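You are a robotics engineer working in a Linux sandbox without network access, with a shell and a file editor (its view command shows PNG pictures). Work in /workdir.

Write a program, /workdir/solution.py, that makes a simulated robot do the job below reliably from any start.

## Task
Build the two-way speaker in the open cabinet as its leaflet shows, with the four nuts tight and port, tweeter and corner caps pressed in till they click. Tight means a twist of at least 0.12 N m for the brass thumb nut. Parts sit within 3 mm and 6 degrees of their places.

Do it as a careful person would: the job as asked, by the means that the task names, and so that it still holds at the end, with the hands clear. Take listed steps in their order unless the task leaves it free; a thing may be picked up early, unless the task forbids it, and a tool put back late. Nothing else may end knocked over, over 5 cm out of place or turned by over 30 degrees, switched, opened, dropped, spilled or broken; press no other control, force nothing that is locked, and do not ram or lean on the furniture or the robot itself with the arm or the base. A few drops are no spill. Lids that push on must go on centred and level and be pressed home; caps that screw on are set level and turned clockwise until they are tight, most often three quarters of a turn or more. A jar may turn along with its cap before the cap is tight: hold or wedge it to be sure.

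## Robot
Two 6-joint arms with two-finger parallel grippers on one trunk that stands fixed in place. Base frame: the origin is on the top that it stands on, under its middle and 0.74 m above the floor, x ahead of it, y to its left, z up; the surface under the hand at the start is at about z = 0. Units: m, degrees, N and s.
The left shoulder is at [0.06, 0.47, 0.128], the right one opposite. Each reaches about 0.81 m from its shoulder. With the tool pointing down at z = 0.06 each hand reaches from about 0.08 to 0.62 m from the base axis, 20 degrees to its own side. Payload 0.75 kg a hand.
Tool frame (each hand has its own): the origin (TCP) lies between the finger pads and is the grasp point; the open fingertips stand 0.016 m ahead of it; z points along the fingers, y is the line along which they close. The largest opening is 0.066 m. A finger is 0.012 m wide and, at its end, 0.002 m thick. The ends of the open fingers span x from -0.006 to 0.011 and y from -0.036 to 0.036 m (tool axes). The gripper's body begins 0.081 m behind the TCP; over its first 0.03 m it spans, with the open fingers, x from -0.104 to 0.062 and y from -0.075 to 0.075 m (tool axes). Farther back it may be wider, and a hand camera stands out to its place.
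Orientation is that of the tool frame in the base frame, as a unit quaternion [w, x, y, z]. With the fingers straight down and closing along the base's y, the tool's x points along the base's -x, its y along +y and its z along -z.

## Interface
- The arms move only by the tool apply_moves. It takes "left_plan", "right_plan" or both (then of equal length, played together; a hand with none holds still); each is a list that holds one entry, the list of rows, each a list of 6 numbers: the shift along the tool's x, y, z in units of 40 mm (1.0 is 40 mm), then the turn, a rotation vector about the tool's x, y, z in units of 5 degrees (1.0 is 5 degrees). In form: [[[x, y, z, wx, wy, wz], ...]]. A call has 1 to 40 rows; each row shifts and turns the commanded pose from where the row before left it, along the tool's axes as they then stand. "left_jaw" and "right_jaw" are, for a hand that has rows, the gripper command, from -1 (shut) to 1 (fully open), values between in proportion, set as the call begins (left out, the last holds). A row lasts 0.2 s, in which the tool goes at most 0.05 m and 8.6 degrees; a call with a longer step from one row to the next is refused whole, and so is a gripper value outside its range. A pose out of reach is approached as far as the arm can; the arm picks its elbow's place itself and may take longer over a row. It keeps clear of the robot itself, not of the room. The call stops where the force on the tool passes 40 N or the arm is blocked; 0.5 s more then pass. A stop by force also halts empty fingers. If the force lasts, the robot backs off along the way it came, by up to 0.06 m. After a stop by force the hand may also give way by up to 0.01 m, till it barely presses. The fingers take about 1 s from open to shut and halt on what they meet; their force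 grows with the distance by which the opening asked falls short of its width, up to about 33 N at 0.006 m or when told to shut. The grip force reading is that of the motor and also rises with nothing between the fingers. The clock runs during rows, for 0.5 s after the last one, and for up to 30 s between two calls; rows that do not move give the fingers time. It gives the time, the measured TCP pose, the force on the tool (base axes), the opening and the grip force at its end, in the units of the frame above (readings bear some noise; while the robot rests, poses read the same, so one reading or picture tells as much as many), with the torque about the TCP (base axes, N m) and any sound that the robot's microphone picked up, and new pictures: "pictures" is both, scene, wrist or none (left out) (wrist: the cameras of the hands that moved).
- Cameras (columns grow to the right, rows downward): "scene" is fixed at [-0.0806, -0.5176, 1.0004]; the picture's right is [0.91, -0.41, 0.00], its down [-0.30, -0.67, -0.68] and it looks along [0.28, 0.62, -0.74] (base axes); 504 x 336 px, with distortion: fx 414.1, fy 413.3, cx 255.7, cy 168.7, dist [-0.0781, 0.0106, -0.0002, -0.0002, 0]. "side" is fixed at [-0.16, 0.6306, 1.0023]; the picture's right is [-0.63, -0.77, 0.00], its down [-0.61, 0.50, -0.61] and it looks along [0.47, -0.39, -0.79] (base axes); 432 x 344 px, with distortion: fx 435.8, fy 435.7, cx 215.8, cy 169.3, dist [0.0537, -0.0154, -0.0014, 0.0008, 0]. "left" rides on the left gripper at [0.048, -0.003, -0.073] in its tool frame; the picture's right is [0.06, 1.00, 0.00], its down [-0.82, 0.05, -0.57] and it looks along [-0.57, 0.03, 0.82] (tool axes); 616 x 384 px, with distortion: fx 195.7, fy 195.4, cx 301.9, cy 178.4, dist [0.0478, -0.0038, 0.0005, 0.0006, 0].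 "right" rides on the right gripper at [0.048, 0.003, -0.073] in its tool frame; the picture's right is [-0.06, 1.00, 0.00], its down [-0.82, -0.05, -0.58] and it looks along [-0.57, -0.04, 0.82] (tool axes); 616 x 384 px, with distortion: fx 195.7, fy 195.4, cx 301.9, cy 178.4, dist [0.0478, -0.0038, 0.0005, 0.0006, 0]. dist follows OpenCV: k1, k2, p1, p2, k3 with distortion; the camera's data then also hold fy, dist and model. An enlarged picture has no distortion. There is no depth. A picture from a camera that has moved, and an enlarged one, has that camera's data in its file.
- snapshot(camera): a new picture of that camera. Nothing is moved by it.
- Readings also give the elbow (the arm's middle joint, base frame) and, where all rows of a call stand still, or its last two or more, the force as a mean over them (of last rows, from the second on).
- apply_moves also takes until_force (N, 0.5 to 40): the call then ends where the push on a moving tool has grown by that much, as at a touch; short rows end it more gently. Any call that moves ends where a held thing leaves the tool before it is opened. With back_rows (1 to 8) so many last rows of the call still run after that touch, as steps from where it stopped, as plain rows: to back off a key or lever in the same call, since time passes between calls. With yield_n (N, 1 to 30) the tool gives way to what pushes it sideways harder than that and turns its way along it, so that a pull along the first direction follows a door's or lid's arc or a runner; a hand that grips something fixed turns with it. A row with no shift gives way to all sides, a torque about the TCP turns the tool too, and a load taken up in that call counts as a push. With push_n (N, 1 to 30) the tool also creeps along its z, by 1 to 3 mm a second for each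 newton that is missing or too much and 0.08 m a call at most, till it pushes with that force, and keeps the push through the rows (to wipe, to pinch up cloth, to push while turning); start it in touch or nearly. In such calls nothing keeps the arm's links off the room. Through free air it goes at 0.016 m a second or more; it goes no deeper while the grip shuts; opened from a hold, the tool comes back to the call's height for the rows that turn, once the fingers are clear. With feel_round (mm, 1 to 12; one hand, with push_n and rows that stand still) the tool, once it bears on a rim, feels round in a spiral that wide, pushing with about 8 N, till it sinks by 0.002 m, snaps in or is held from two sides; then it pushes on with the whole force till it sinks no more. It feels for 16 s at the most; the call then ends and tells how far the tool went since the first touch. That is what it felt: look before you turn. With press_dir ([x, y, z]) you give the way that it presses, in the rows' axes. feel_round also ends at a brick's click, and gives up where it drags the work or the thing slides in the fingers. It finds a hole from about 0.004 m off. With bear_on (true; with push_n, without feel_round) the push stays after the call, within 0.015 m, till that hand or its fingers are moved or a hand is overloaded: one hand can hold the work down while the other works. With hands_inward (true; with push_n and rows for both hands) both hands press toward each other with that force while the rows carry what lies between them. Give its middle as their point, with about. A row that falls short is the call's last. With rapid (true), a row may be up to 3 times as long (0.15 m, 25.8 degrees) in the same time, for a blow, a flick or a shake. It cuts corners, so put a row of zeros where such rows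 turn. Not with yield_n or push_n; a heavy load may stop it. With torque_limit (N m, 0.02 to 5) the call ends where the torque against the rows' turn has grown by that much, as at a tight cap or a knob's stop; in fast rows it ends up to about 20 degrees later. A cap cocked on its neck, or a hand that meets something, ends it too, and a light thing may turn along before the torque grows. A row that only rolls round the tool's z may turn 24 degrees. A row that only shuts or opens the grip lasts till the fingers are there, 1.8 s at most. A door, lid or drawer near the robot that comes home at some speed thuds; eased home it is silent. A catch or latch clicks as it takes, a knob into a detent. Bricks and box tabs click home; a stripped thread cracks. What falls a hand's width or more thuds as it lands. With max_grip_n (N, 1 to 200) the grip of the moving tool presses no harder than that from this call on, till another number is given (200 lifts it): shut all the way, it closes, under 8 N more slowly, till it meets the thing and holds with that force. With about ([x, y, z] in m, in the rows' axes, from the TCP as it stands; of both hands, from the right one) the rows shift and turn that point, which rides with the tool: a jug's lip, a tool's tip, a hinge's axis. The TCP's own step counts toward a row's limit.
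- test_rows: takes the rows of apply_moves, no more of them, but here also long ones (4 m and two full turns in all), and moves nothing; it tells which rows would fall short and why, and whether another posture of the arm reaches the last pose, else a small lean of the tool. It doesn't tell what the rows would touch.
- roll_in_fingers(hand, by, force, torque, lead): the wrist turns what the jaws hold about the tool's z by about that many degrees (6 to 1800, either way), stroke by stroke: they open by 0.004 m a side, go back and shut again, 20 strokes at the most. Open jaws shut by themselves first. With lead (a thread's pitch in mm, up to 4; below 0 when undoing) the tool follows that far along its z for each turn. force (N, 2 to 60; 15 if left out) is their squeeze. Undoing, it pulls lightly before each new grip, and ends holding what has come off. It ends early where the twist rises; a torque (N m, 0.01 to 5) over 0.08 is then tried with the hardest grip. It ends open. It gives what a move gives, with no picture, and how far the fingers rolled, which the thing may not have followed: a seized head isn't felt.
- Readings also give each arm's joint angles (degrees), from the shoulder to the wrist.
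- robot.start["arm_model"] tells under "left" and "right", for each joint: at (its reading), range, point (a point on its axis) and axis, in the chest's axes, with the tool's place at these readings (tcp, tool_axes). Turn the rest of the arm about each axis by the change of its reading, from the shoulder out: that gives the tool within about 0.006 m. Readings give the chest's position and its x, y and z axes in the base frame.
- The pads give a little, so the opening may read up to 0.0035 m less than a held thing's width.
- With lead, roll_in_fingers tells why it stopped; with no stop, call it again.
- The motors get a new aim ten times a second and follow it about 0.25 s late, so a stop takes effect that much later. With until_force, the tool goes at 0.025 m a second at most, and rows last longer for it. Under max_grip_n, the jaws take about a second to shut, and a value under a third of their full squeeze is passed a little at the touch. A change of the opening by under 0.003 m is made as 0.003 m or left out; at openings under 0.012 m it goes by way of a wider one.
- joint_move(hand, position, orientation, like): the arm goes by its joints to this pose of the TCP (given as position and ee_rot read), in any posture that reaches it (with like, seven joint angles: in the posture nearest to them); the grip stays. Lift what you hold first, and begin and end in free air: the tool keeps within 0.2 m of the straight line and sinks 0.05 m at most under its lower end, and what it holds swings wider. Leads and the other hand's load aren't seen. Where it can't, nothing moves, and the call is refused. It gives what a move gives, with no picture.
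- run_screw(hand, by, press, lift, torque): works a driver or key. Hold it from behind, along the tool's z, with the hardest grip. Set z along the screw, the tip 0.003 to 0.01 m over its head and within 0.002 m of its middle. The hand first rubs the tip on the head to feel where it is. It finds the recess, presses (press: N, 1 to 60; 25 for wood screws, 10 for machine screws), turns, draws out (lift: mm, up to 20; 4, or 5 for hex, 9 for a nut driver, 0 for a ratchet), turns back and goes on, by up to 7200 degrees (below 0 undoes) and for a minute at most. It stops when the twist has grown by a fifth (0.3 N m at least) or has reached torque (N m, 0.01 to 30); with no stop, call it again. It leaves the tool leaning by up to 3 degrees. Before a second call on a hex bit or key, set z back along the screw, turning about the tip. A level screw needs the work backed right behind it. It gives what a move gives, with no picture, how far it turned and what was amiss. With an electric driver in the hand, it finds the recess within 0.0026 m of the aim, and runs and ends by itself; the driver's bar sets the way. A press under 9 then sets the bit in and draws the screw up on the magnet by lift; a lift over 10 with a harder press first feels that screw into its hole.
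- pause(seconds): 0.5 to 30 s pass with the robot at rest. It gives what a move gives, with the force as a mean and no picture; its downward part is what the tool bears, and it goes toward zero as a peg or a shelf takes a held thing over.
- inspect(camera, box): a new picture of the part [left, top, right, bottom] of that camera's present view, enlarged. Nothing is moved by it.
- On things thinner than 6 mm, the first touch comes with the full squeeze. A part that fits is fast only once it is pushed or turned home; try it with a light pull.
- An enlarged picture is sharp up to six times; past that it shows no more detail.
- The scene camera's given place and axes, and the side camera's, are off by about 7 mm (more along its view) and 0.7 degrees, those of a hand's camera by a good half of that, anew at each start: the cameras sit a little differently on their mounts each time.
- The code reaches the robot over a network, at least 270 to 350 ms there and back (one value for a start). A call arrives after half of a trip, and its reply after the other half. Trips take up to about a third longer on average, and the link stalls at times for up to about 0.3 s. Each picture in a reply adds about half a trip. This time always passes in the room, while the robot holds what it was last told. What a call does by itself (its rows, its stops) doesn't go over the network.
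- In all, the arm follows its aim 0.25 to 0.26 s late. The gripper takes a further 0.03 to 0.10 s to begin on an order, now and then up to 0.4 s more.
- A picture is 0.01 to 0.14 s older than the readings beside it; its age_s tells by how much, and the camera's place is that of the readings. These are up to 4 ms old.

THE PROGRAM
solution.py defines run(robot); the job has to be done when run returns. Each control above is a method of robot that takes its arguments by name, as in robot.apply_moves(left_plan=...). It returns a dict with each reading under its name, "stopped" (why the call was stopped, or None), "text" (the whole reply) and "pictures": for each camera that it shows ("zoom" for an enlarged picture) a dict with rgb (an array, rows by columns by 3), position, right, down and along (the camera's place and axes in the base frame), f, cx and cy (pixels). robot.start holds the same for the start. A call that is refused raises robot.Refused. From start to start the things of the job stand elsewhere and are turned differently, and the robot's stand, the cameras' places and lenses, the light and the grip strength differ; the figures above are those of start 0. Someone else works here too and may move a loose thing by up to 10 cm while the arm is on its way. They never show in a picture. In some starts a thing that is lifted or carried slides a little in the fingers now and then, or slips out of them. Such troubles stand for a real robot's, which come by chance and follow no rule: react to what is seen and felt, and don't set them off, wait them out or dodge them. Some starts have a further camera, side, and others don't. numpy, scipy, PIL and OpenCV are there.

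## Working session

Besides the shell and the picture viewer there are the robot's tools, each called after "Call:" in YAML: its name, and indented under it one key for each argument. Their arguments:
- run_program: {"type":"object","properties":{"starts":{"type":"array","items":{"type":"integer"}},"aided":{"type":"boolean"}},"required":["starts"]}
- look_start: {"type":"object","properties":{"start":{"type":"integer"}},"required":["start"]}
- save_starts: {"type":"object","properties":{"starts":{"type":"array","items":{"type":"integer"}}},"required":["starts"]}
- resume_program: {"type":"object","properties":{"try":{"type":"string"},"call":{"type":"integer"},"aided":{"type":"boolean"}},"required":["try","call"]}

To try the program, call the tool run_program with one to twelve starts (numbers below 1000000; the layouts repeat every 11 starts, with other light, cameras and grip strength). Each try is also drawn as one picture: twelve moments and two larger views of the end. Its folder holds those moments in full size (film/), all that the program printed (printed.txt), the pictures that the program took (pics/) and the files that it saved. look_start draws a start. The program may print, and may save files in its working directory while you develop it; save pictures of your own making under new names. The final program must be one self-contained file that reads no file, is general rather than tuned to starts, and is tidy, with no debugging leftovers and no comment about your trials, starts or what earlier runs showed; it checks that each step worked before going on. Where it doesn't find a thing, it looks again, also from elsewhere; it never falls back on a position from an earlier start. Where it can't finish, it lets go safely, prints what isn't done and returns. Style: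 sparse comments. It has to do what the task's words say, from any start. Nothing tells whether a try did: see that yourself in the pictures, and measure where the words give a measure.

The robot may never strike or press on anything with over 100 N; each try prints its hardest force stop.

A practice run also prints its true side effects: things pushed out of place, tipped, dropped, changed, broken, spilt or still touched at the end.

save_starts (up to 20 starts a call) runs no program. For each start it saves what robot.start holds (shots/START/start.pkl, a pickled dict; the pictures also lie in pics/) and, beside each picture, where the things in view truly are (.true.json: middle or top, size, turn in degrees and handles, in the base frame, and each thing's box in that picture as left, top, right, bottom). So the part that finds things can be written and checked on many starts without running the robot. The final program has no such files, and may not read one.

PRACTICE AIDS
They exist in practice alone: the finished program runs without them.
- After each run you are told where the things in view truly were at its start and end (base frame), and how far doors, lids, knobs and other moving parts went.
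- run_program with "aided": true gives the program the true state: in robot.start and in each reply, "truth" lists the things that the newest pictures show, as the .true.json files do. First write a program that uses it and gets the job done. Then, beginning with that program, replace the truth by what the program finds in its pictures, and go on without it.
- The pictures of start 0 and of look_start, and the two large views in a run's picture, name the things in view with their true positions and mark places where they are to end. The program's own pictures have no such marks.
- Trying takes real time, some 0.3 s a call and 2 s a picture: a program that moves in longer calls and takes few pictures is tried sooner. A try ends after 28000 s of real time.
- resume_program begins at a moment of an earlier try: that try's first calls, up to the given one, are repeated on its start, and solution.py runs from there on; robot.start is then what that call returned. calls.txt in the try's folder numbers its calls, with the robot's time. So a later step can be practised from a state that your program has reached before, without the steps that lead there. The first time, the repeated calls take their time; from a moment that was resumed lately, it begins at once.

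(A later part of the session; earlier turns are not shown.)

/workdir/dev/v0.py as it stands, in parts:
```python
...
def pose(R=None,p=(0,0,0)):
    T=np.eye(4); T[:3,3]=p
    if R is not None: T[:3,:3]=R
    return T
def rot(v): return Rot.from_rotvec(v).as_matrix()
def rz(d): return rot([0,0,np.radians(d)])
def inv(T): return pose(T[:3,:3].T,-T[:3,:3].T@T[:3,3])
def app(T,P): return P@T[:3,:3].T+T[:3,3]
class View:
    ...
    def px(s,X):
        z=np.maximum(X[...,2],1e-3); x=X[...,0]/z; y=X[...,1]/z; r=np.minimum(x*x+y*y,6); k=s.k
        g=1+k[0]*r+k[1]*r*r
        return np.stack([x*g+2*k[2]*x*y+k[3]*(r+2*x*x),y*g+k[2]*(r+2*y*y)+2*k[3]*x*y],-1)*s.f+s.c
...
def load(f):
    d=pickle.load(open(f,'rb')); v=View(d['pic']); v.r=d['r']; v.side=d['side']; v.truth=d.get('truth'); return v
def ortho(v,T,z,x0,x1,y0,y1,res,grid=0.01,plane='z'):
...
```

View /tmp/m.png

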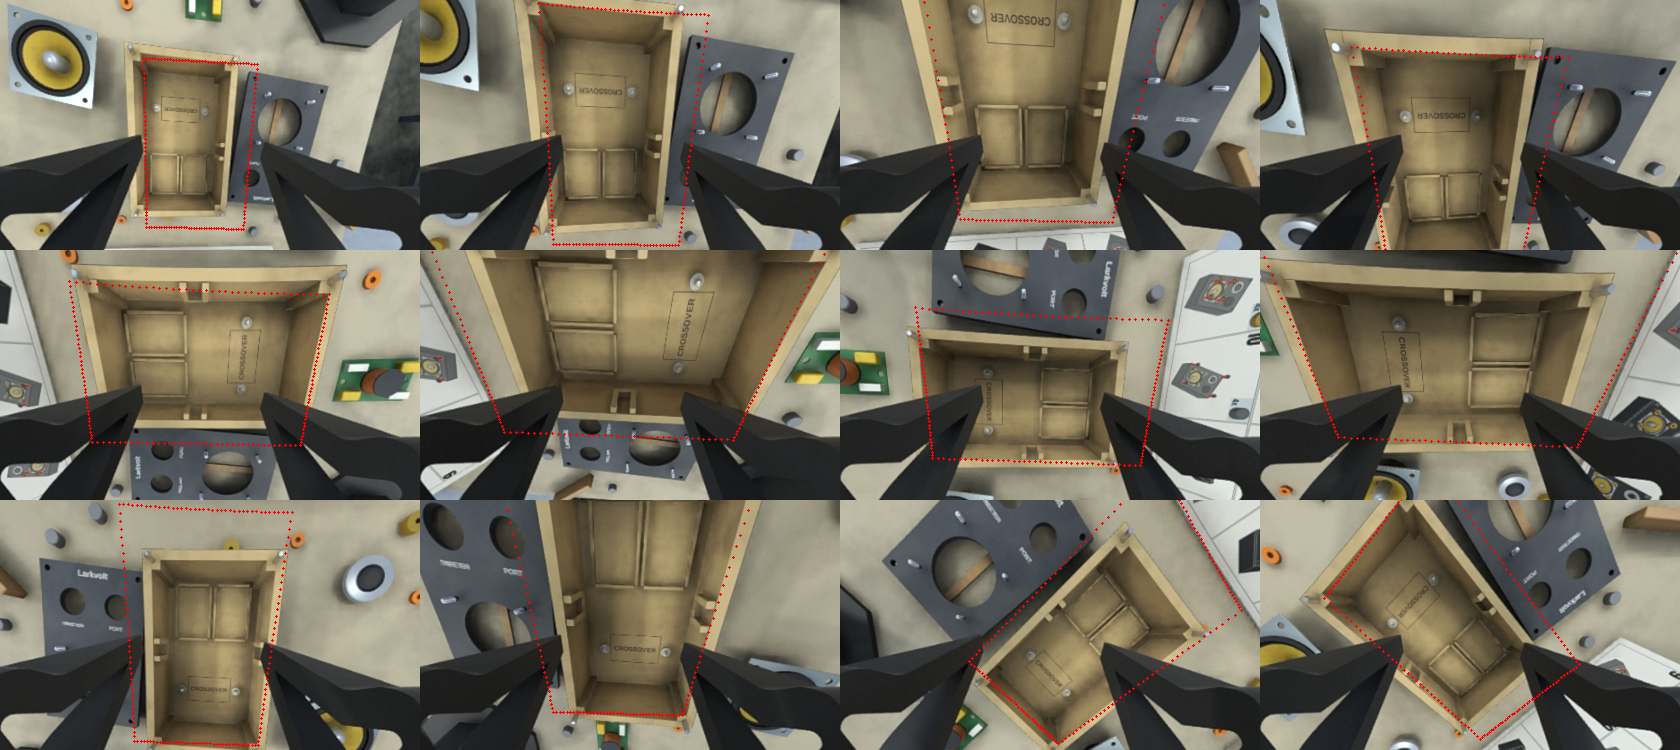

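```bash
cd /workdir; cat > dev/v1.py <<'E'
from v0 import *
from scipy.optimize import least_squares
LUM=(.33,.34,.33); YEL=(.9,.3,-1.2); 
def line(a,b,side,ch,step=0.004,g=0):
    a,b=np.array(a,float),np.array(b,float); n=max(2,int(np.linalg.norm(b-a)/step)) if isinstance(step,float) else step
    t=(np.arange(n)+.5)/n; P=a+t[:,None]*(b-a); d=(b-a)/np.linalg.norm(b-a)
    return np.c_[P,np.tile(np.r_[d,side,ch,g],(n,1))]
def rect(hx,hy,z,ch,c=(0,0),step=0.004,trim=0.0,g=0):
    out=[]
    st=(step,step) if isinstance(step,float) else step
    for s in(-1,1):
        out.append(line([c[0]-hx+trim,c[1]+s*hy,z],[c[0]+hx-trim,c[1]+s*hy,z],[0,-s,0],ch,st[0],g))
        out.append(line([c[0]+s*hx,c[1]-hy+trim,z],[c[0]+s*hx,c[1]+hy-trim,z],[-s,0,0],ch,st[1],g))
    return np.vstack(out)
def ring(r,z,ch,c=(0,0),n=32,g=0):
    a=np.arange(n)*2*np.pi/n; u=np.c_[np.cos(a),np.sin(a),0*a]
    return np.c_[u*r+[c[0],c[1],z],-u[:,1],u[:,0],0*a,-u,np.tile(np.r_[ch,g],(n,1))]
def darkmask(v):
    g=cv2.GaussianBlur(v.img.max(2),(0,0),1); m=(g<48).astype(np.uint8)
    m=cv2.morphologyEx(m,cv2.MORPH_OPEN,np.ones((3,3)))
    m[:int(v.c[1]-0.25*v.f[1]) if v.c[1]-0.25*v.f[1]>0 else 0]=0
    return cv2.dilate(m,np.ones((7,7)))
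def geom(v,T,E):
    X=app(T,E[:,:3]); u=v.px(X); t=v.px(X+1e-4*E[:,3:6]@T[:3,:3].T)-u; s=v.px(X+1e-4*E[:,6:9]@T[:3,:3].T)-u
    t/=np.linalg.norm(t,axis=1)[:,None]+1e-12; n=np.c_[-t[:,1],t[:,0]]; n*=np.sign((n*s).sum(1))[:,None]
    ok=(X[:,2]>.02)&(u[:,0]>2)&(u[:,0]<v.w-3)&(u[:,1]>2)&(u[:,1]<v.h-3)
    ui=np.clip(u,0,[v.w-1,v.h-1]).astype(int); ok&=v.mask[ui[:,1],ui[:,0]]==0
    return u,t,n,ok
def search(v,T,E,L,sig=0.8):
    u,t,n,ok=geom(v,T,E); d=np.arange(-L-2,L+3.)
    img=cv2.GaussianBlur(v.img,(0,0),sig); pr=0
    for k in(-1.5,0,1.5):
        m=(u[:,None]+d[None,:,None]*n[:,None]+k*t[:,None]).astype(np.float32)
        pr=pr+cv2.remap(img,m[...,0],m[...,1],cv2.INTER_LINEAR,borderMode=cv2.BORDER_REPLICATE)/3
    g=(pr[:,2:]-pr[:,:-2]); s=(g*E[:,None,9:12]).sum(2); un=~E[:,9:12].any(1); s[un]=np.linalg.norm(g[un],axis=2)/1.7
    w=np.exp(-0.5*(d[2:-2]/(L*0.8))**2); pk=(s[:,1:-1]>=s[:,2:])&(s[:,1:-1]>=s[:,:-2])
    sc=np.sqrt(np.maximum(s[:,1:-1],0))*pk*w; j=sc.argmax(1)+1; i=np.arange(len(E))
    a,b,c=s[i,j-1],s[i,j],s[i,j+1]; off=d[j+1]+0.5*(a-c)/np.minimum(a-2*b+c,-1e-6)
    good=ok&(b>3)&(sc.max(1)>0)
    return u+off[:,None]*n,n,good,ok
def upd(T,x): return T@pose(rot(x[3:]),x[:3])
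def refine(v,T,E,Ls=(10,6,4,3,3),prior=(0.02,0.1)):
    for L in Ls:
        q,n,good,ok=search(v,T,E,L)
        if good.sum()<8: return T,0,0
        f=lambda x: np.r_[((v.px(app(upd(T,x),E[good,:3]))-q[good])*n[good]).sum(1),x[:3]/prior[0],x[3:]/prior[1]]
        x=least_squares(f,np.zeros(6),loss='cauchy',f_scale=max(.4,L/6),x_scale=[1e-3]*3+[1e-2]*3,max_nfev=12).x; T=upd(T,x)
    r=((v.px(app(T,E[:,:3]))-q)*n).sum(1)
    return T,(good&(abs(r)<0.8)).sum(),ok.sum()
def glob(v,T,E,sp=0.012,sr=0.07,N=400,keep=6,seed=0):
    rng=np.random.default_rng(seed); img=cv2.GaussianBlur(v.img,(0,0),2.5*max(1,v.f[0]/300)); h=3*max(1,v.f[0]/300)
    def score(T):
        u,t,n,ok=geom(v,T,E); a=(u+h*n).astype(np.float32)[None]; b=(u-h*n).astype(np.float32)[None]
        g=(cv2.remap(img,a,None,1,borderMode=1)-cv2.remap(img,b,None,1,borderMode=1))[0]
        s=(g*E[:,9:12]).sum(1); un=~E[:,9:12].any(1); s[un]=np.linalg.norm(g[un],axis=1)/3
        return (np.tanh(s/12)*ok).sum()
    pop=[(score(T),T)]
    for it,k in enumerate((1,.5,.3,.2)):
        for _ in range(N*(3 if it==0 else 1)):
            b=T if it==0 else pop[rng.integers(min(len(pop),12))][1]
            Tn=pose(rot(rng.normal(size=3)*sr*k),rng.normal(size=3)*sp*k)@b; pop.append((score(Tn),Tn))
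        pop.sort(key=lambda a:-a[0]); pop=pop[:12]
    return max((refine(v,t,E) for _,t in pop[:keep]),key=lambda a:a[1])
def draw(v,T,E,sc=1):
    im=cv2.resize(v.rgb[:,:,::-1].copy(),None,fx=sc,fy=sc,interpolation=cv2.INTER_CUBIC); u,t,n,ok=geom(v,T,E)
    for p,o in zip(u,ok):
        if o: cv2.circle(im,(int((p[0]+.5)*sc*16-8),int((p[1]+.5)*sc*16-8)),14,(0,0,255),-1,cv2.LINE_AA,4)
    return im
def tile(ims,nc):
    h=max(i.shape[0] for i in ims); w=max(i.shape[1] for i in ims); M=np.zeros((-(-len(ims)//nc)*h,nc*w,3),np.uint8)
    for k,i in enumerate(ims): M[k//nc*h:k//nc*h+i.shape[0],k%nc*w:k%nc*w+i.shape[1]]=i
    cv2.imwrite('/tmp/m.png',M)
E
cat > /tmp/t.py <<'E'
import sys; sys.path.insert(0,'/workdir/dev')
from v1 import *
D='/workdir/runs/005_start7/'
Tc=pose(rz(-89),[0.335,0.198,0])
ims=[]; res={}
E=np.vstack([rect(.0695,.1095,.08,YEL,trim=.01),rect(.062,.102,.08,-np.array(LUM),trim=.012)])
for i in range(12):
    v=load(D+f'cab{i}.pkl'); v.mask=darkmask(v)
    T,a,b=glob(v,inv(v.T)@Tc,E,sp=0.015,sr=0.08)
    Tcam=Tc@inv(T); res[i]=T
    print(i,a,b,(Tcam[:3,3]-v.T[:3,3])*1000,np.degrees(Rot.from_matrix(Tcam[:3,:3]@v.T[:3,:3].T).as_rotvec()),v.r['left_joint angles'])
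    ims.append(draw(v,T,E)[:250,100:520])
tile(ims,4); pickle.dump(res,open('/tmp/cab.pkl','wb'))
E
time python3 /tmp/t.py
```

```text
0 163 252 [-2.3701 -5.8736  7.4478] [ 6.1439 -3.1417  0.7146] [37.1, 18.7, 0.0, 61.5, 16.7, 118.7, 42.6]
1 139 235 [-3.4785 -5.8903  7.3142] [ 6.425  -3.421  -0.8965] [38.3, 17.4, 0.0, 75.9, 12.7, 103.9, 39.6]
2 101 160 [ 3.7937 -9.4011  7.2854] [ 7.476  -1.5112 -0.5002] [38.6, 17.2, 0.0, 82.1, 6.3, 90.1, 38.4]
3 143 252 [ 0.4023 -0.4888  6.5343] [ 5.1176 -3.5167 -1.5637] [47.1, 5.0, 0.0, 98.8, 7.2, 84.4, 45.8]
4 133 259 [ 5.2711 -9.253   2.6201] [ 6.8258 -0.4323 -1.9676] [33.9, -3.8, 0.0, 103.2, 17.6, 71.1, 119.1]
5 99 163 [ 4.6176 -6.9189  6.7434] [ 4.9848 -2.7516 -0.7027] [44.5, 5.8, 0.0, 95.6, 0.2, 78.1, 134.3]
6 126 229 [  2.2266 -10.074   18.4793] [ 5.8283 -4.3588 -0.2116] [51.0, 17.0, 0.0, 76.7, -12.7, 103.1, -40.0]
7 129 245 [ 5.0074 -0.9128 15.356 ] [ 5.695  -3.1244 -1.2951] [45.0, 8.0, 0.0, 94.4, -0.6, 79.0, -44.8]
8 148 250 [ 5.387  -8.5253 18.8654] [ 4.6811 -3.8752 -0.5663] [52.9, -1.3, 0.0, 100.6, -17.1, 70.6, -122.8]
9 116 184 [ 7.1478 -4.552  14.8057] [ 5.3092 -3.3931 -1.0571] [45.0, 5.6, 0.0, 95.7, -0.4, 78.2, -135.0]
10 144 264 [ 5.3673 -7.9374 20.0895] [ 5.1549 -4.4909 -0.4744] [53.4, -2.9, 0.0, 101.2, -14.8, 84.9, -80.3]
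11 150 252 [-0.0613 -7.6041 13.5019] [ 6.4577 -3.784  -0.2884] [44.8, 15.3, 0.0, 76.0, -0.1, 103.4, -0.7]
real	0m8.154s
user	0m8.238s
sys	0m0.072s
```

View /tmp/m.png

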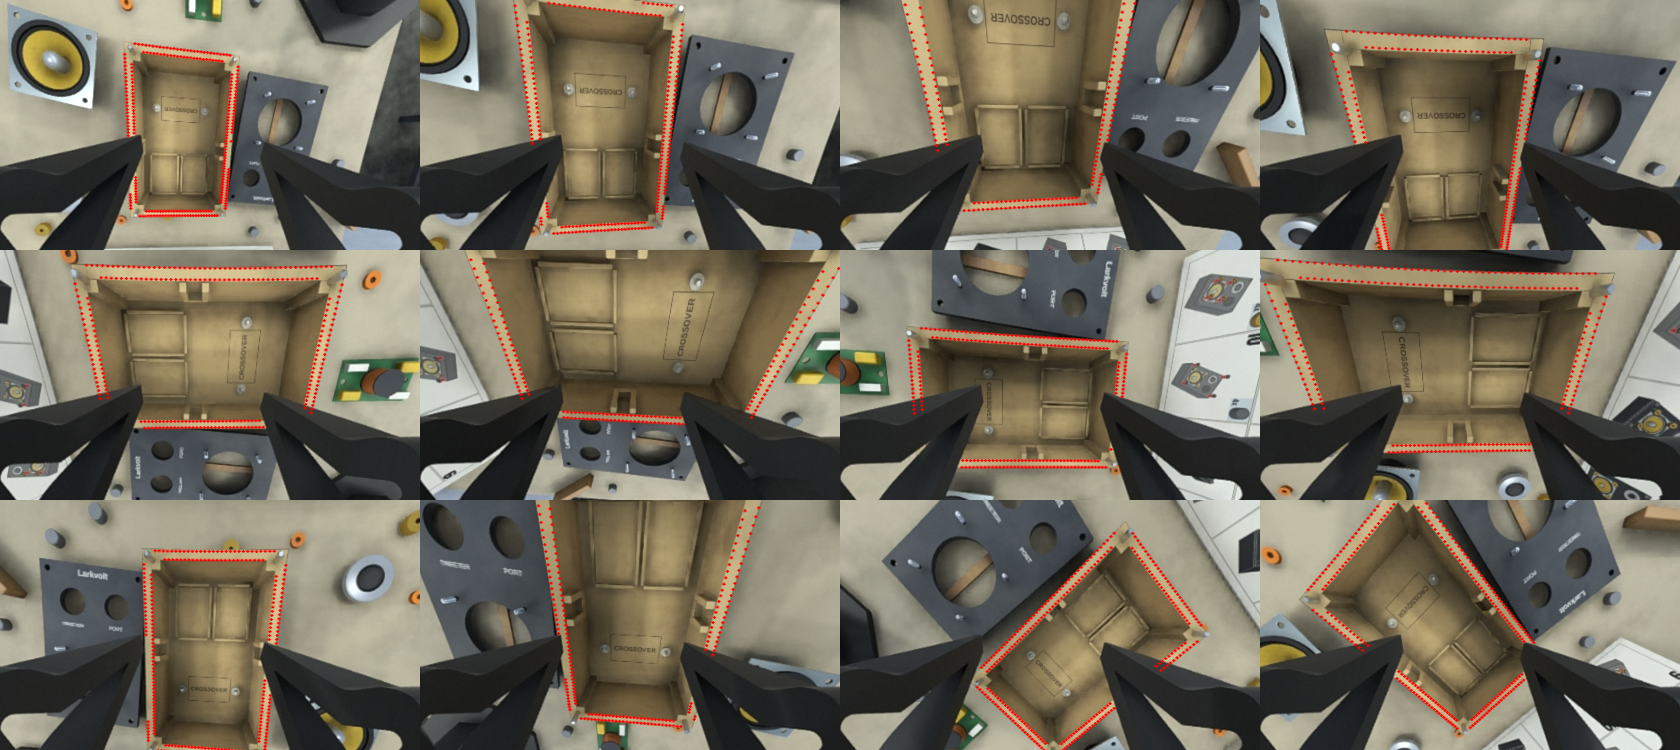

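```bash
cd /workdir; cat > /tmp/t.py <<'E'
import sys; sys.path.insert(0,'/workdir/dev')
from v1 import *
D='/workdir/runs/005_start7/'
res=pickle.load(open('/tmp/cab.pkl','rb')); out={}
E=np.vstack([rect(.0695,.1095,.08,YEL,trim=.01),rect(.062,.102,.08,-np.array(LUM),trim=.012)])
E[:,9:12]=np.where((E[:,9:12]<0).all(1)[:,None],E[:,9:12],E[:,9:12])
ims=[]
for i,z in((1,.08),(1,.008),(7,.008),(8,.008)):
    v=load(D+f'cab{i}z.pkl'); v.mask=darkmask(v)
    ims.append(ortho(v,res[i],z,-.075,.075,-.115,.115,0.0003))
tile(ims,4)
E
time python3 /tmp/t.py
```

```text
real	0m0.582s
user	0m0.669s
sys	0m0.108s
```

View /tmp/m.png

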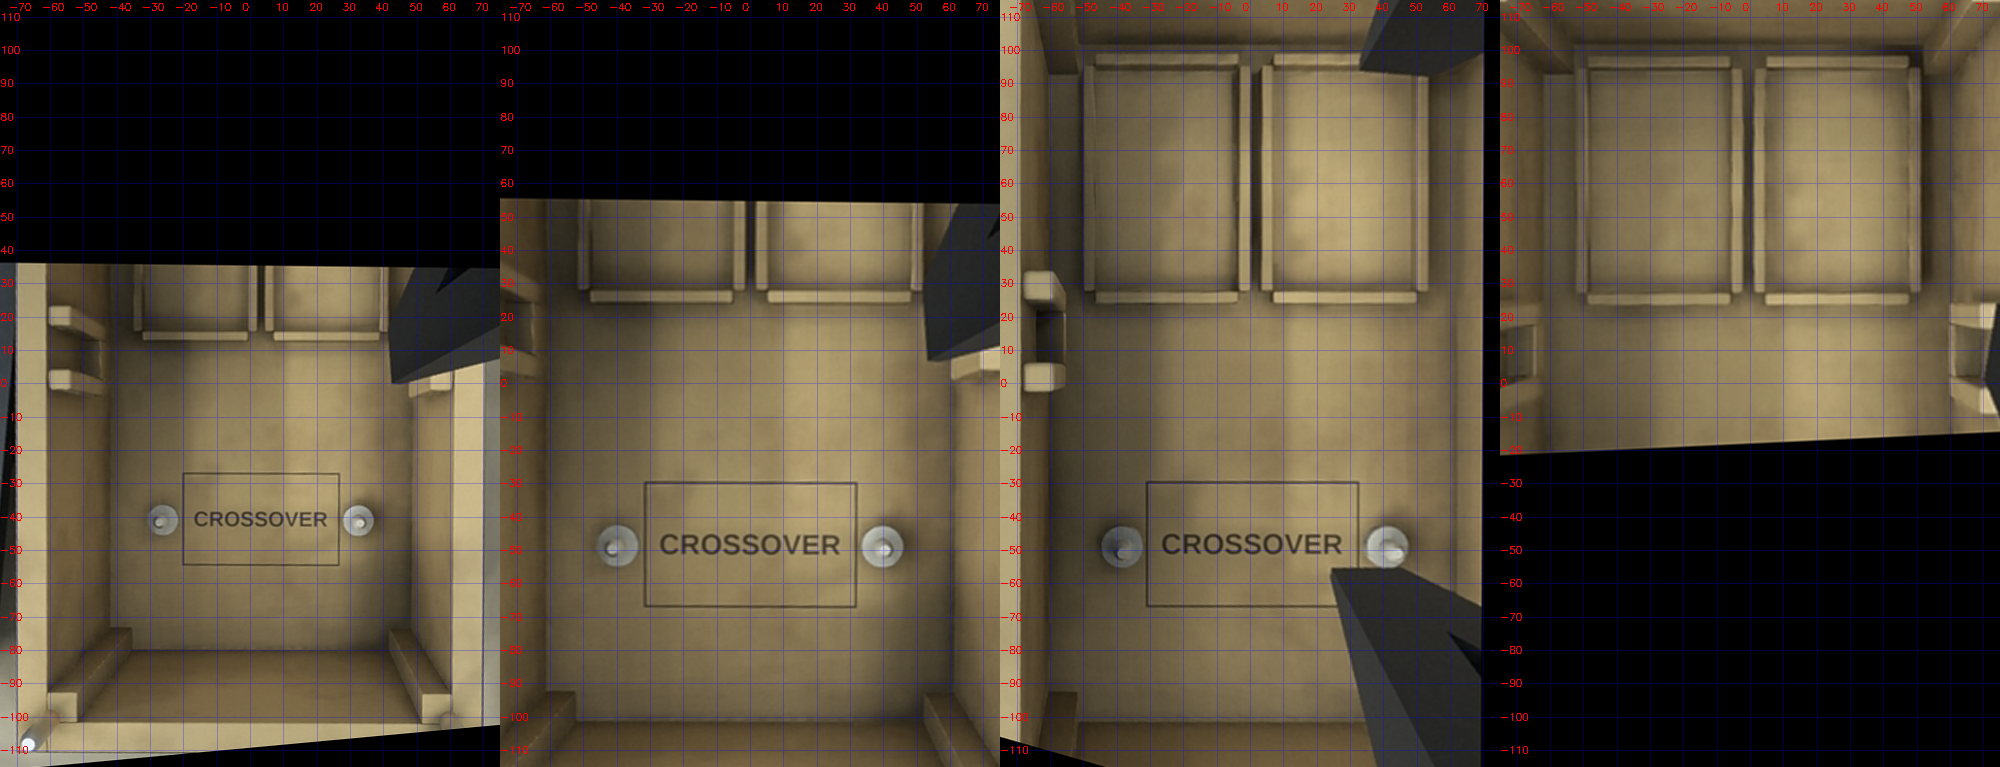

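```bash
cd /workdir; cat >> dev/v1.py <<'E'
def bundle(model,par,free,views,Ts,vis=None,Ls=(5,4,3,2,2),mm=0.0008):
    names=list(free); x0=np.array([par[k] for k in names])
    for L in Ls:
        E=model(par); obs=[]
        for v,T in zip(views,Ts):
            z=max(np.median(app(T,E[:,:3])[:,2]),.05)
            Lp=int(max(2,min(L*v.f[0]/z*mm/2,25)))
            q,n,good,ok=search(v,T,E,Lp)
            if vis: good&=vis(E,inv(T)[:3,3],par)
            obs.append((q,n,good))
        def f(x):
            p=dict(par); p.update(zip(names,x[:len(names)])); E=model(p); r=[]
            for k,(v,T,(q,n,g)) in enumerate(zip(views,Ts,obs)):
                d=x[len(names)+6*k:][:6]
                r.append(((v.px(app(upd(T,d),E[g,:3]))-q[g])*n[g]).sum(1)); r.append(d*30)
            r.append((x[:len(names)]-x0)*300)
            return np.concatenate(r)
        s=least_squares(f,np.r_[[par[k] for k in names],np.zeros(6*len(views))],loss='cauchy',f_scale=.5,x_scale=1e-3,max_nfev=8)
        par.update(zip(names,s.x)); Ts=[upd(T,s.x[len(names)+6*k:][:6]) for k,T in enumerate(Ts)]
    sd=np.sqrt(np.diag(np.linalg.inv(s.jac.T@s.jac)))*.5
    print('med res',np.median(abs(s.fun)),' '.join(f'{k}={par[k]*1000:.2f}({e*1000:.2f})' for k,e in zip(names,sd)))
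    return par,Ts
def sil(r,z0,z1,c,cam,ch,n=4,g=0,r1=None):
    d=np.array(cam[:2])-c; D=np.linalg.norm(d); a=np.arctan2(d[1],d[0]); b=np.arccos(min(r/max(D,1e-6),1)); out=[]
    for s in(-1,1):
        u=np.array([np.cos(a+s*b),np.sin(a+s*b)]); p=c+r*u; p1=c+(r1 or r)*u
        out.append(line([*p,z0],[*p1,z1],[*-u,0],ch,n,g))
    return np.vstack(out)
E
cat > /tmp/t.py <<'E'
import sys; sys.path.insert(0,'/workdir/dev')
from v1 import *
D='/workdir/runs/005_start7/'
res=pickle.load(open('/tmp/cab.pkl','rb'))
L_=np.array(LUM); Y_=np.array(YEL)
par=dict(ox=.0697,oy=.1097,ix=.0615,iy=.1015,zr=.08,px=.039,py=-.048,pz=.011,pr=.006,kx=.0265,ky=.061,kw=.021,kl=.033,kz=.012,kt=.003,sy=.0115,sg=.007,sw=.005,sz=.078,sx=.0545,nx=.062,ny=.102,nz=.097,nr=.002,tz=.021,tr=.0015,fz=.008)
def model(p):
    E=[rect(p['ox'],p['oy'],p['zr'],YEL,trim=.012,step=(16,24)),rect(p['ix'],p['iy'],p['zr'],-L_,trim=.012,step=(16,24))]
    for s in(-1,1):
        E.append(ring(p['pr'],p['pz'],-Y_,(s*p['px'],p['py']),12,1))
        E.append(ring(p['tr'],p['tz'],LUM,(s*p['px'],p['py']),6,1))
        E.append(rect(p['kw'],p['kl'],p['kz'],-L_,(s*p['kx'],p['ky']),(6,8),.003,1))
        E.append(rect(p['kw']+p['kt'],p['kl']+p['kt'],p['kz'],L_,(s*p['kx'],p['ky']),(6,8),.005,1))
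        for t in(-1,1):
            y=p['sy']+t*p['sg']
            E.append(line([s*p['sx'],y,p['sz']],[s*.061,y,p['sz']],[0,t,0],LUM,3,2))
            E.append(line([s*p['sx'],y+t*p['sw'],p['sz']],[s*.061,y+t*p['sw'],p['sz']],[0,-t,0],LUM,3,2))
            E.append(line([s*p['sx'],y,p['sz']],[s*p['sx'],y+t*p['sw'],p['sz']],[s,0,0],LUM,3,2))
            E.append(ring(p['nr'],p['nz'],LUM,(s*p['nx'],t*p['ny']),8,2))
    return np.vstack(E)
def vis(E,c,p):
    t=(p['zr']-E[:,2])/(c[2]-E[:,2]); X=E[:,:3]+t[:,None]*(c-E[:,:3])
    return (E[:,12]!=1)|((abs(X[:,0])<.06)&(abs(X[:,1])<.1))
vs=[];Ts=[]
for i in range(12):
    for sfx in('','z'):
        v=load(D+f'cab{i}{sfx}.pkl'); v.mask=darkmask(v); vs.append(v); Ts.append(res[i])
# zoom and plain picture share a pose, but fit them apart as a check
par,Ts=bundle(model,par,[k for k in par if k not in('ox','zr','fz')],vs,Ts,vis,Ls=(6,5,4,3,2))
pickle.dump((par,Ts),open('/tmp/cab2.pkl','wb'))
for i in range(12): d=Ts[2*i]@inv(Ts[2*i+1]); print(i,d[:3,3]*1000,np.degrees(Rot.from_matrix(d[:3,:3]).as_rotvec()))
E=model(par)
tile([draw(vs[k],Ts[k],E[vis(E,inv(Ts[k])[:3,3],par)],1.5) for k in(3,9,17,21)],2)
E
time python3 /tmp/t.py
```

```text
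med res 0.10520191347649571 oy=109.49(0.03) ix=60.86(0.01) iy=100.70(0.03) px=38.95(0.04) py=-47.86(0.05) pz=12.30(0.22) pr=6.20(0.02) kx=25.85(0.02) ky=59.77(0.05) kw=21.10(0.02) kl=33.09(0.03) kz=14.85(0.19) kt=3.10(0.02) sy=11.91(0.03) sg=6.73(0.02) sw=5.65(0.03) sz=78.65(0.16) sx=54.08(0.05) nx=59.81(0.05) ny=99.60(0.07) nz=97.13(0.15) nr=1.72(0.02) tz=20.65(0.25) tr=1.35(0.03)
0 [-0.4256 -1.2369 -0.3059] [-0.1929  0.0267  0.0292]
1 [-0.2051 -0.1429  0.1291] [ 0.0307 -0.0233 -0.0107]
2 [-0.2461 -0.3489 -0.0395] [-0.043   0.0316 -0.0011]
3 [-0.2952  0.1079  0.1807] [0.0993 0.02   0.0652]
4 [0.2804 0.0137 0.1178] [ 0.0607 -0.1073 -0.0485]
5 [ 0.4313 -0.5355 -0.1091] [-0.1207 -0.1436 -0.0912]
6 [-0.8275  0.2491 -0.0202] [0.1329 0.1408 0.0153]
7 [-0.8256 -0.0883  0.2095] [0.054  0.1549 0.1267]
8 [0.4473 0.3162 0.0796] [ 0.1406 -0.1632 -0.0502]
9 [0.1402 0.3639 0.2931] [ 0.1749 -0.0862 -0.039 ]
10 [-1.2746  0.6058 -0.3858] [0.2618 0.2371 0.0148]
11 [-0.3987 -0.2913  0.0346] [-0.0039  0.0436 -0.0193]
real	0m14.918s
user	0m19.552s
sys	0m0.239s
```

View /tmp/m.png

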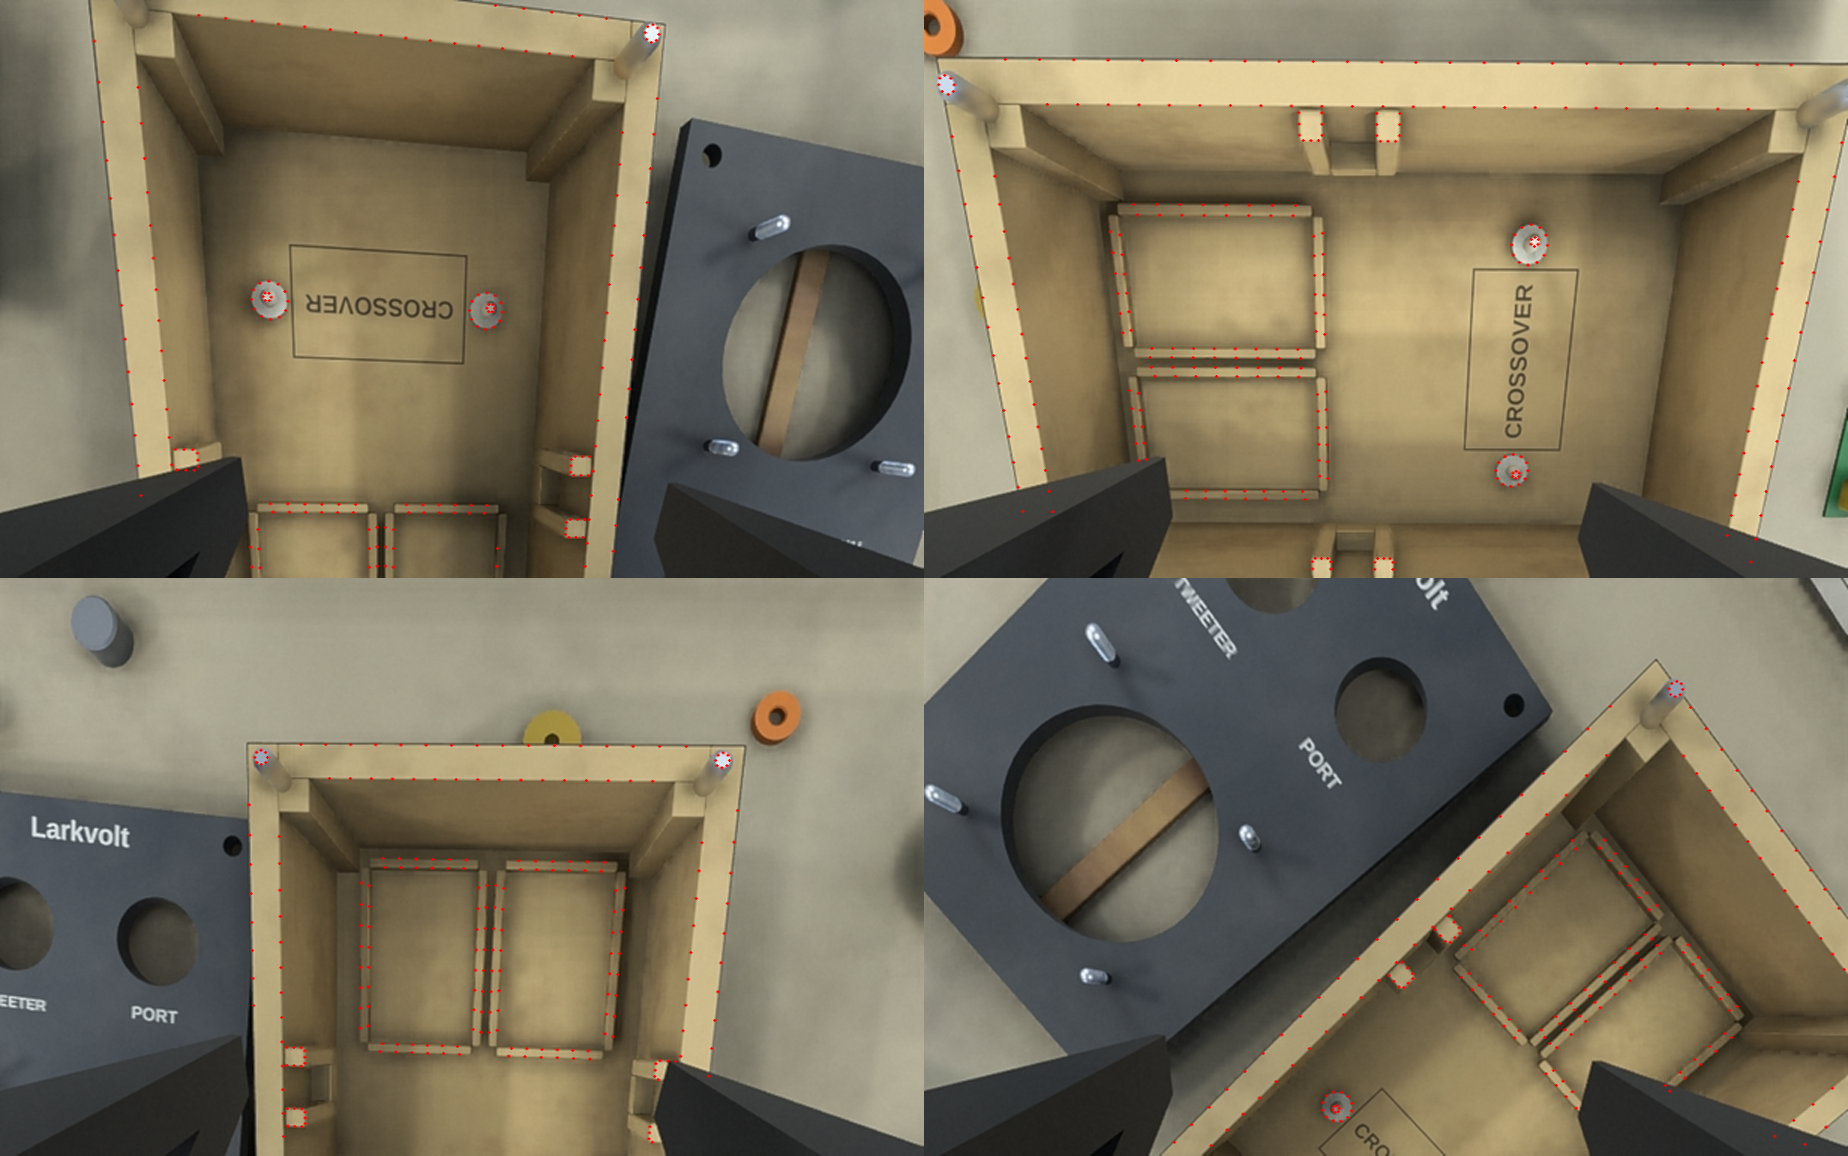

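```bash
cd /workdir; cat > /tmp/t.py <<'E'
import sys; sys.path.insert(0,'/workdir/dev')
from v1 import *
D='/workdir/runs/005_start7/'
L_=np.array(LUM); Y_=np.array(YEL)
Tb=pose(rz(-94),[0.336,0.366,0.02])
def fix(v):
    T=v.T.copy(); T[:3,:3]=rot(np.radians([5.7,-3.2,-.7]))@T[:3,:3]; T[:3,3]+=[.003,-.006,.01]; return T
E=np.vstack([rect(.07,.11,0,-L_,trim=.003),ring(.039,0,L_,(0,-.035))])
ims=[];Ts=[]
for i in range(7):
    v=load(D+f'baf{i}.pkl'); v.mask=darkmask(v)
    T,a,b=glob(v,inv(fix(v))@Tb,E,sp=0.005,sr=0.03); Ts.append(T); print(a,b)
    if i in(0,1,3,4): ims.append(ortho(load(D+f'baf{i}z.pkl'),T,0,-.075,.075,-.115,.115,0.0003))
tile(ims,4); pickle.dump(Ts,open('/tmp/baf.pkl','wb'))
E
time python3 /tmp/t.py
```

```text
126 180
77 98
105 175
86 140
101 149
112 154
104 165
real	0m4.743s
user	0m4.854s
sys	0m0.084s
```

View /tmp/m.png

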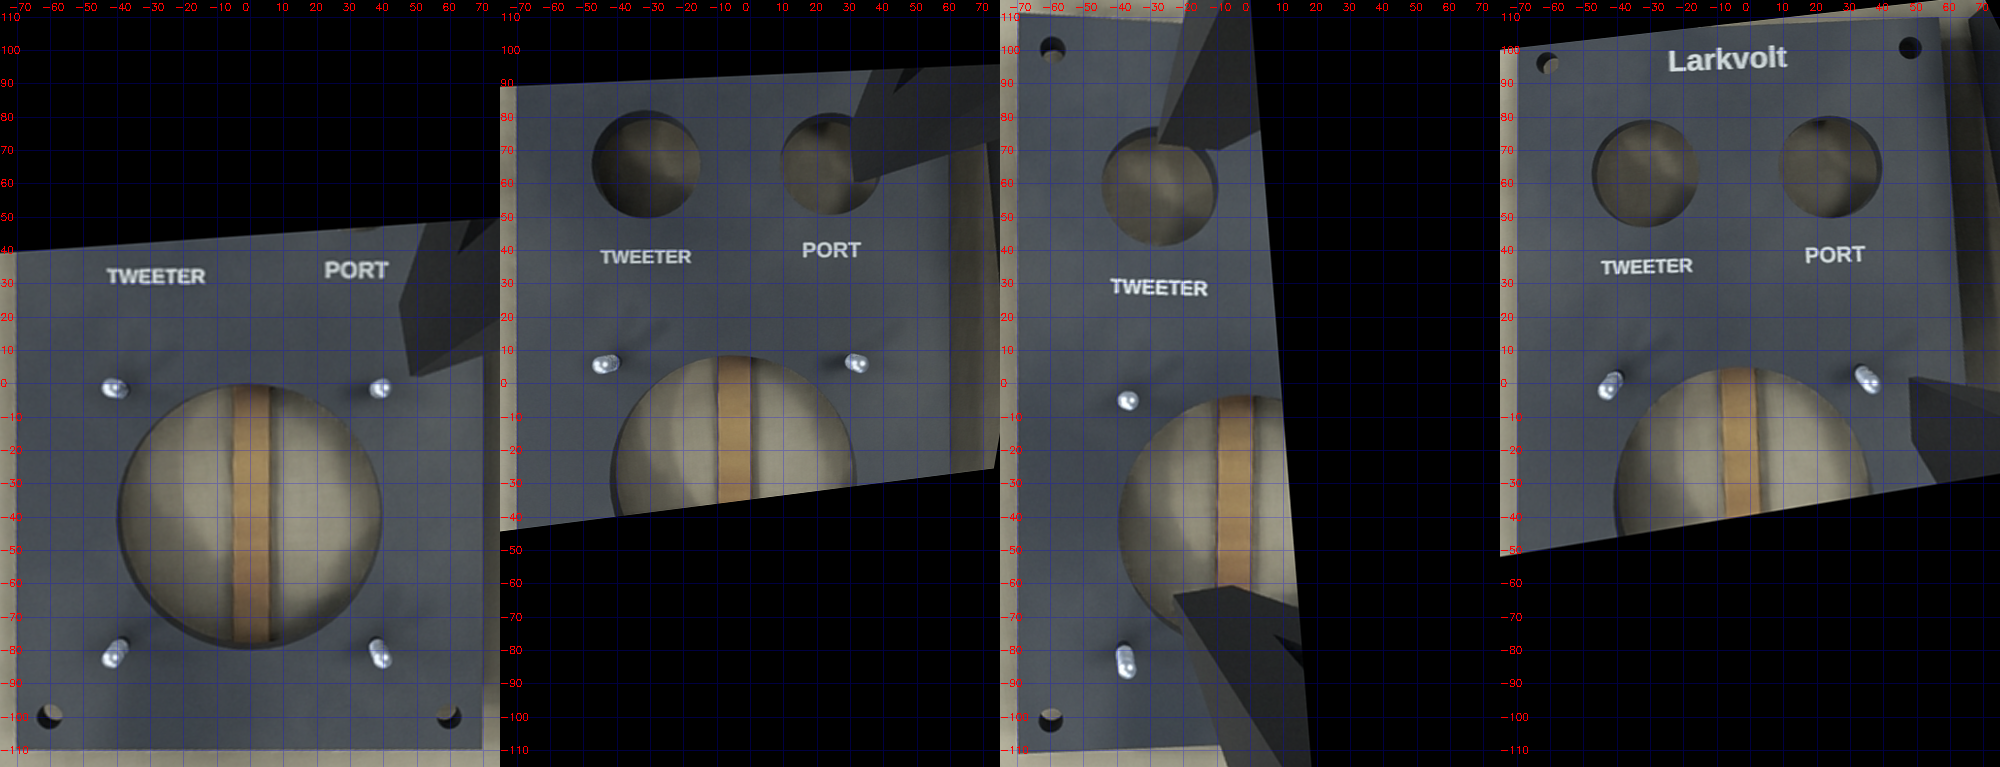

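```bash
cd /workdir; cat > /tmp/t.py <<'E'
import sys; sys.path.insert(0,'/workdir/dev')
from v1 import *
D='/workdir/runs/005_start7/'
L_=np.array(LUM); Y_=np.array(YEL); BL=np.array([-1,0,1.])
Tb=pose(rz(-94),[0.336,0.366,0.02])
def fix(v):
    T=v.T.copy(); T[:3,:3]=rot(np.radians([5.7,-3.2,-.7]))@T[:3,:3]; T[:3,3]+=[.003,-.006,.01]; return T
par=dict(ox=.07,oy=.11,th=.008,wr=.04,wy=-.04,tx=-.028,ty=.06,tr=.017,px=.031,py=.061,pr=.016,cx=.06,cy=.1,cr=.0037,sx=.038,sy=.038,sr=.0025,sz=.02)
def model(p):
    E=[]
    for z,g in((0,0),(-p['th'],1)):
        E+=[rect(p['ox'],p['oy'],z,BL,trim=.003,step=(20,30),g=g),ring(p['wr'],z,-BL,(0,p['wy']),40,g+2),ring(p['tr'],z,-BL,(p['tx'],p['ty']),20,g+2),ring(p['pr'],z,-BL,(p['px'],p['py']),20,g+2)]
    for s in(-1,1):
        for t in(-1,1):
            E.append(ring(p['cr'],0,-BL,(s*p['cx'],t*p['cy']),8,4))
            E.append(ring(p['sr'],p['sz']-.002,LUM,(s*p['sx'],p['wy']+t*p['sy']),12,5))
    return np.vstack(E)
def vis(E,c,p):
    d=c-E[:,:3]; f=(E[:,6:9]*d).sum(1)/np.linalg.norm(d,axis=1); g=E[:,12]
    return ((g==0)&(f>0.02))|((g==1)&(f<-0.02))|((g==2)&(f<-0.02))|((g==3)&(f>0.02))|(g==4)|((g==5)&(f>0.0))
vs=[];Ts=[]
for i in range(7):
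    v=load(D+f'baf{i}.pkl'); v.mask=darkmask(v); T=inv(fix(v))@Tb; E=model(par); E=E[vis(E,inv(T)[:3,3],par)]
    T,a,b=glob(v,T,E,sp=0.004,sr=0.025); print(a,b)
    vs.append(v);Ts.append(T)
    v=load(D+f'baf{i}z.pkl'); v.mask=darkmask(v); vs.append(v);Ts.append(T)
par,Ts=bundle(model,par,[k for k in par if k not in('ox',)],vs,Ts,vis,Ls=(6,5,4,3,2))
E=model(par); pickle.dump((par,Ts),open('/tmp/baf2.pkl','wb'))
tile([draw(vs[k],Ts[k],E[vis(E,inv(Ts[k])[:3,3],par)],1.4) for k in(1,3,5,9)],2)
E
time python3 /tmp/t.py
```

```text
177 212
90 116
154 187
132 168
150 187
137 177
155 198
med res 0.11776501531097834 oy=109.94(0.04) th=7.27(0.29) wr=40.08(0.04) wy=-40.10(0.05) tx=-28.09(0.06) ty=62.13(0.07) tr=17.57(0.05) px=31.89(0.06) py=61.95(0.07) pr=16.42(0.05) cx=59.97(0.04) cy=99.95(0.05) cr=3.53(0.03) sx=37.99(0.05) sy=38.03(0.05) sr=2.22(0.05) sz=19.82(0.27)
real	0m8.916s
user	0m12.057s
sys	0m0.084s
```

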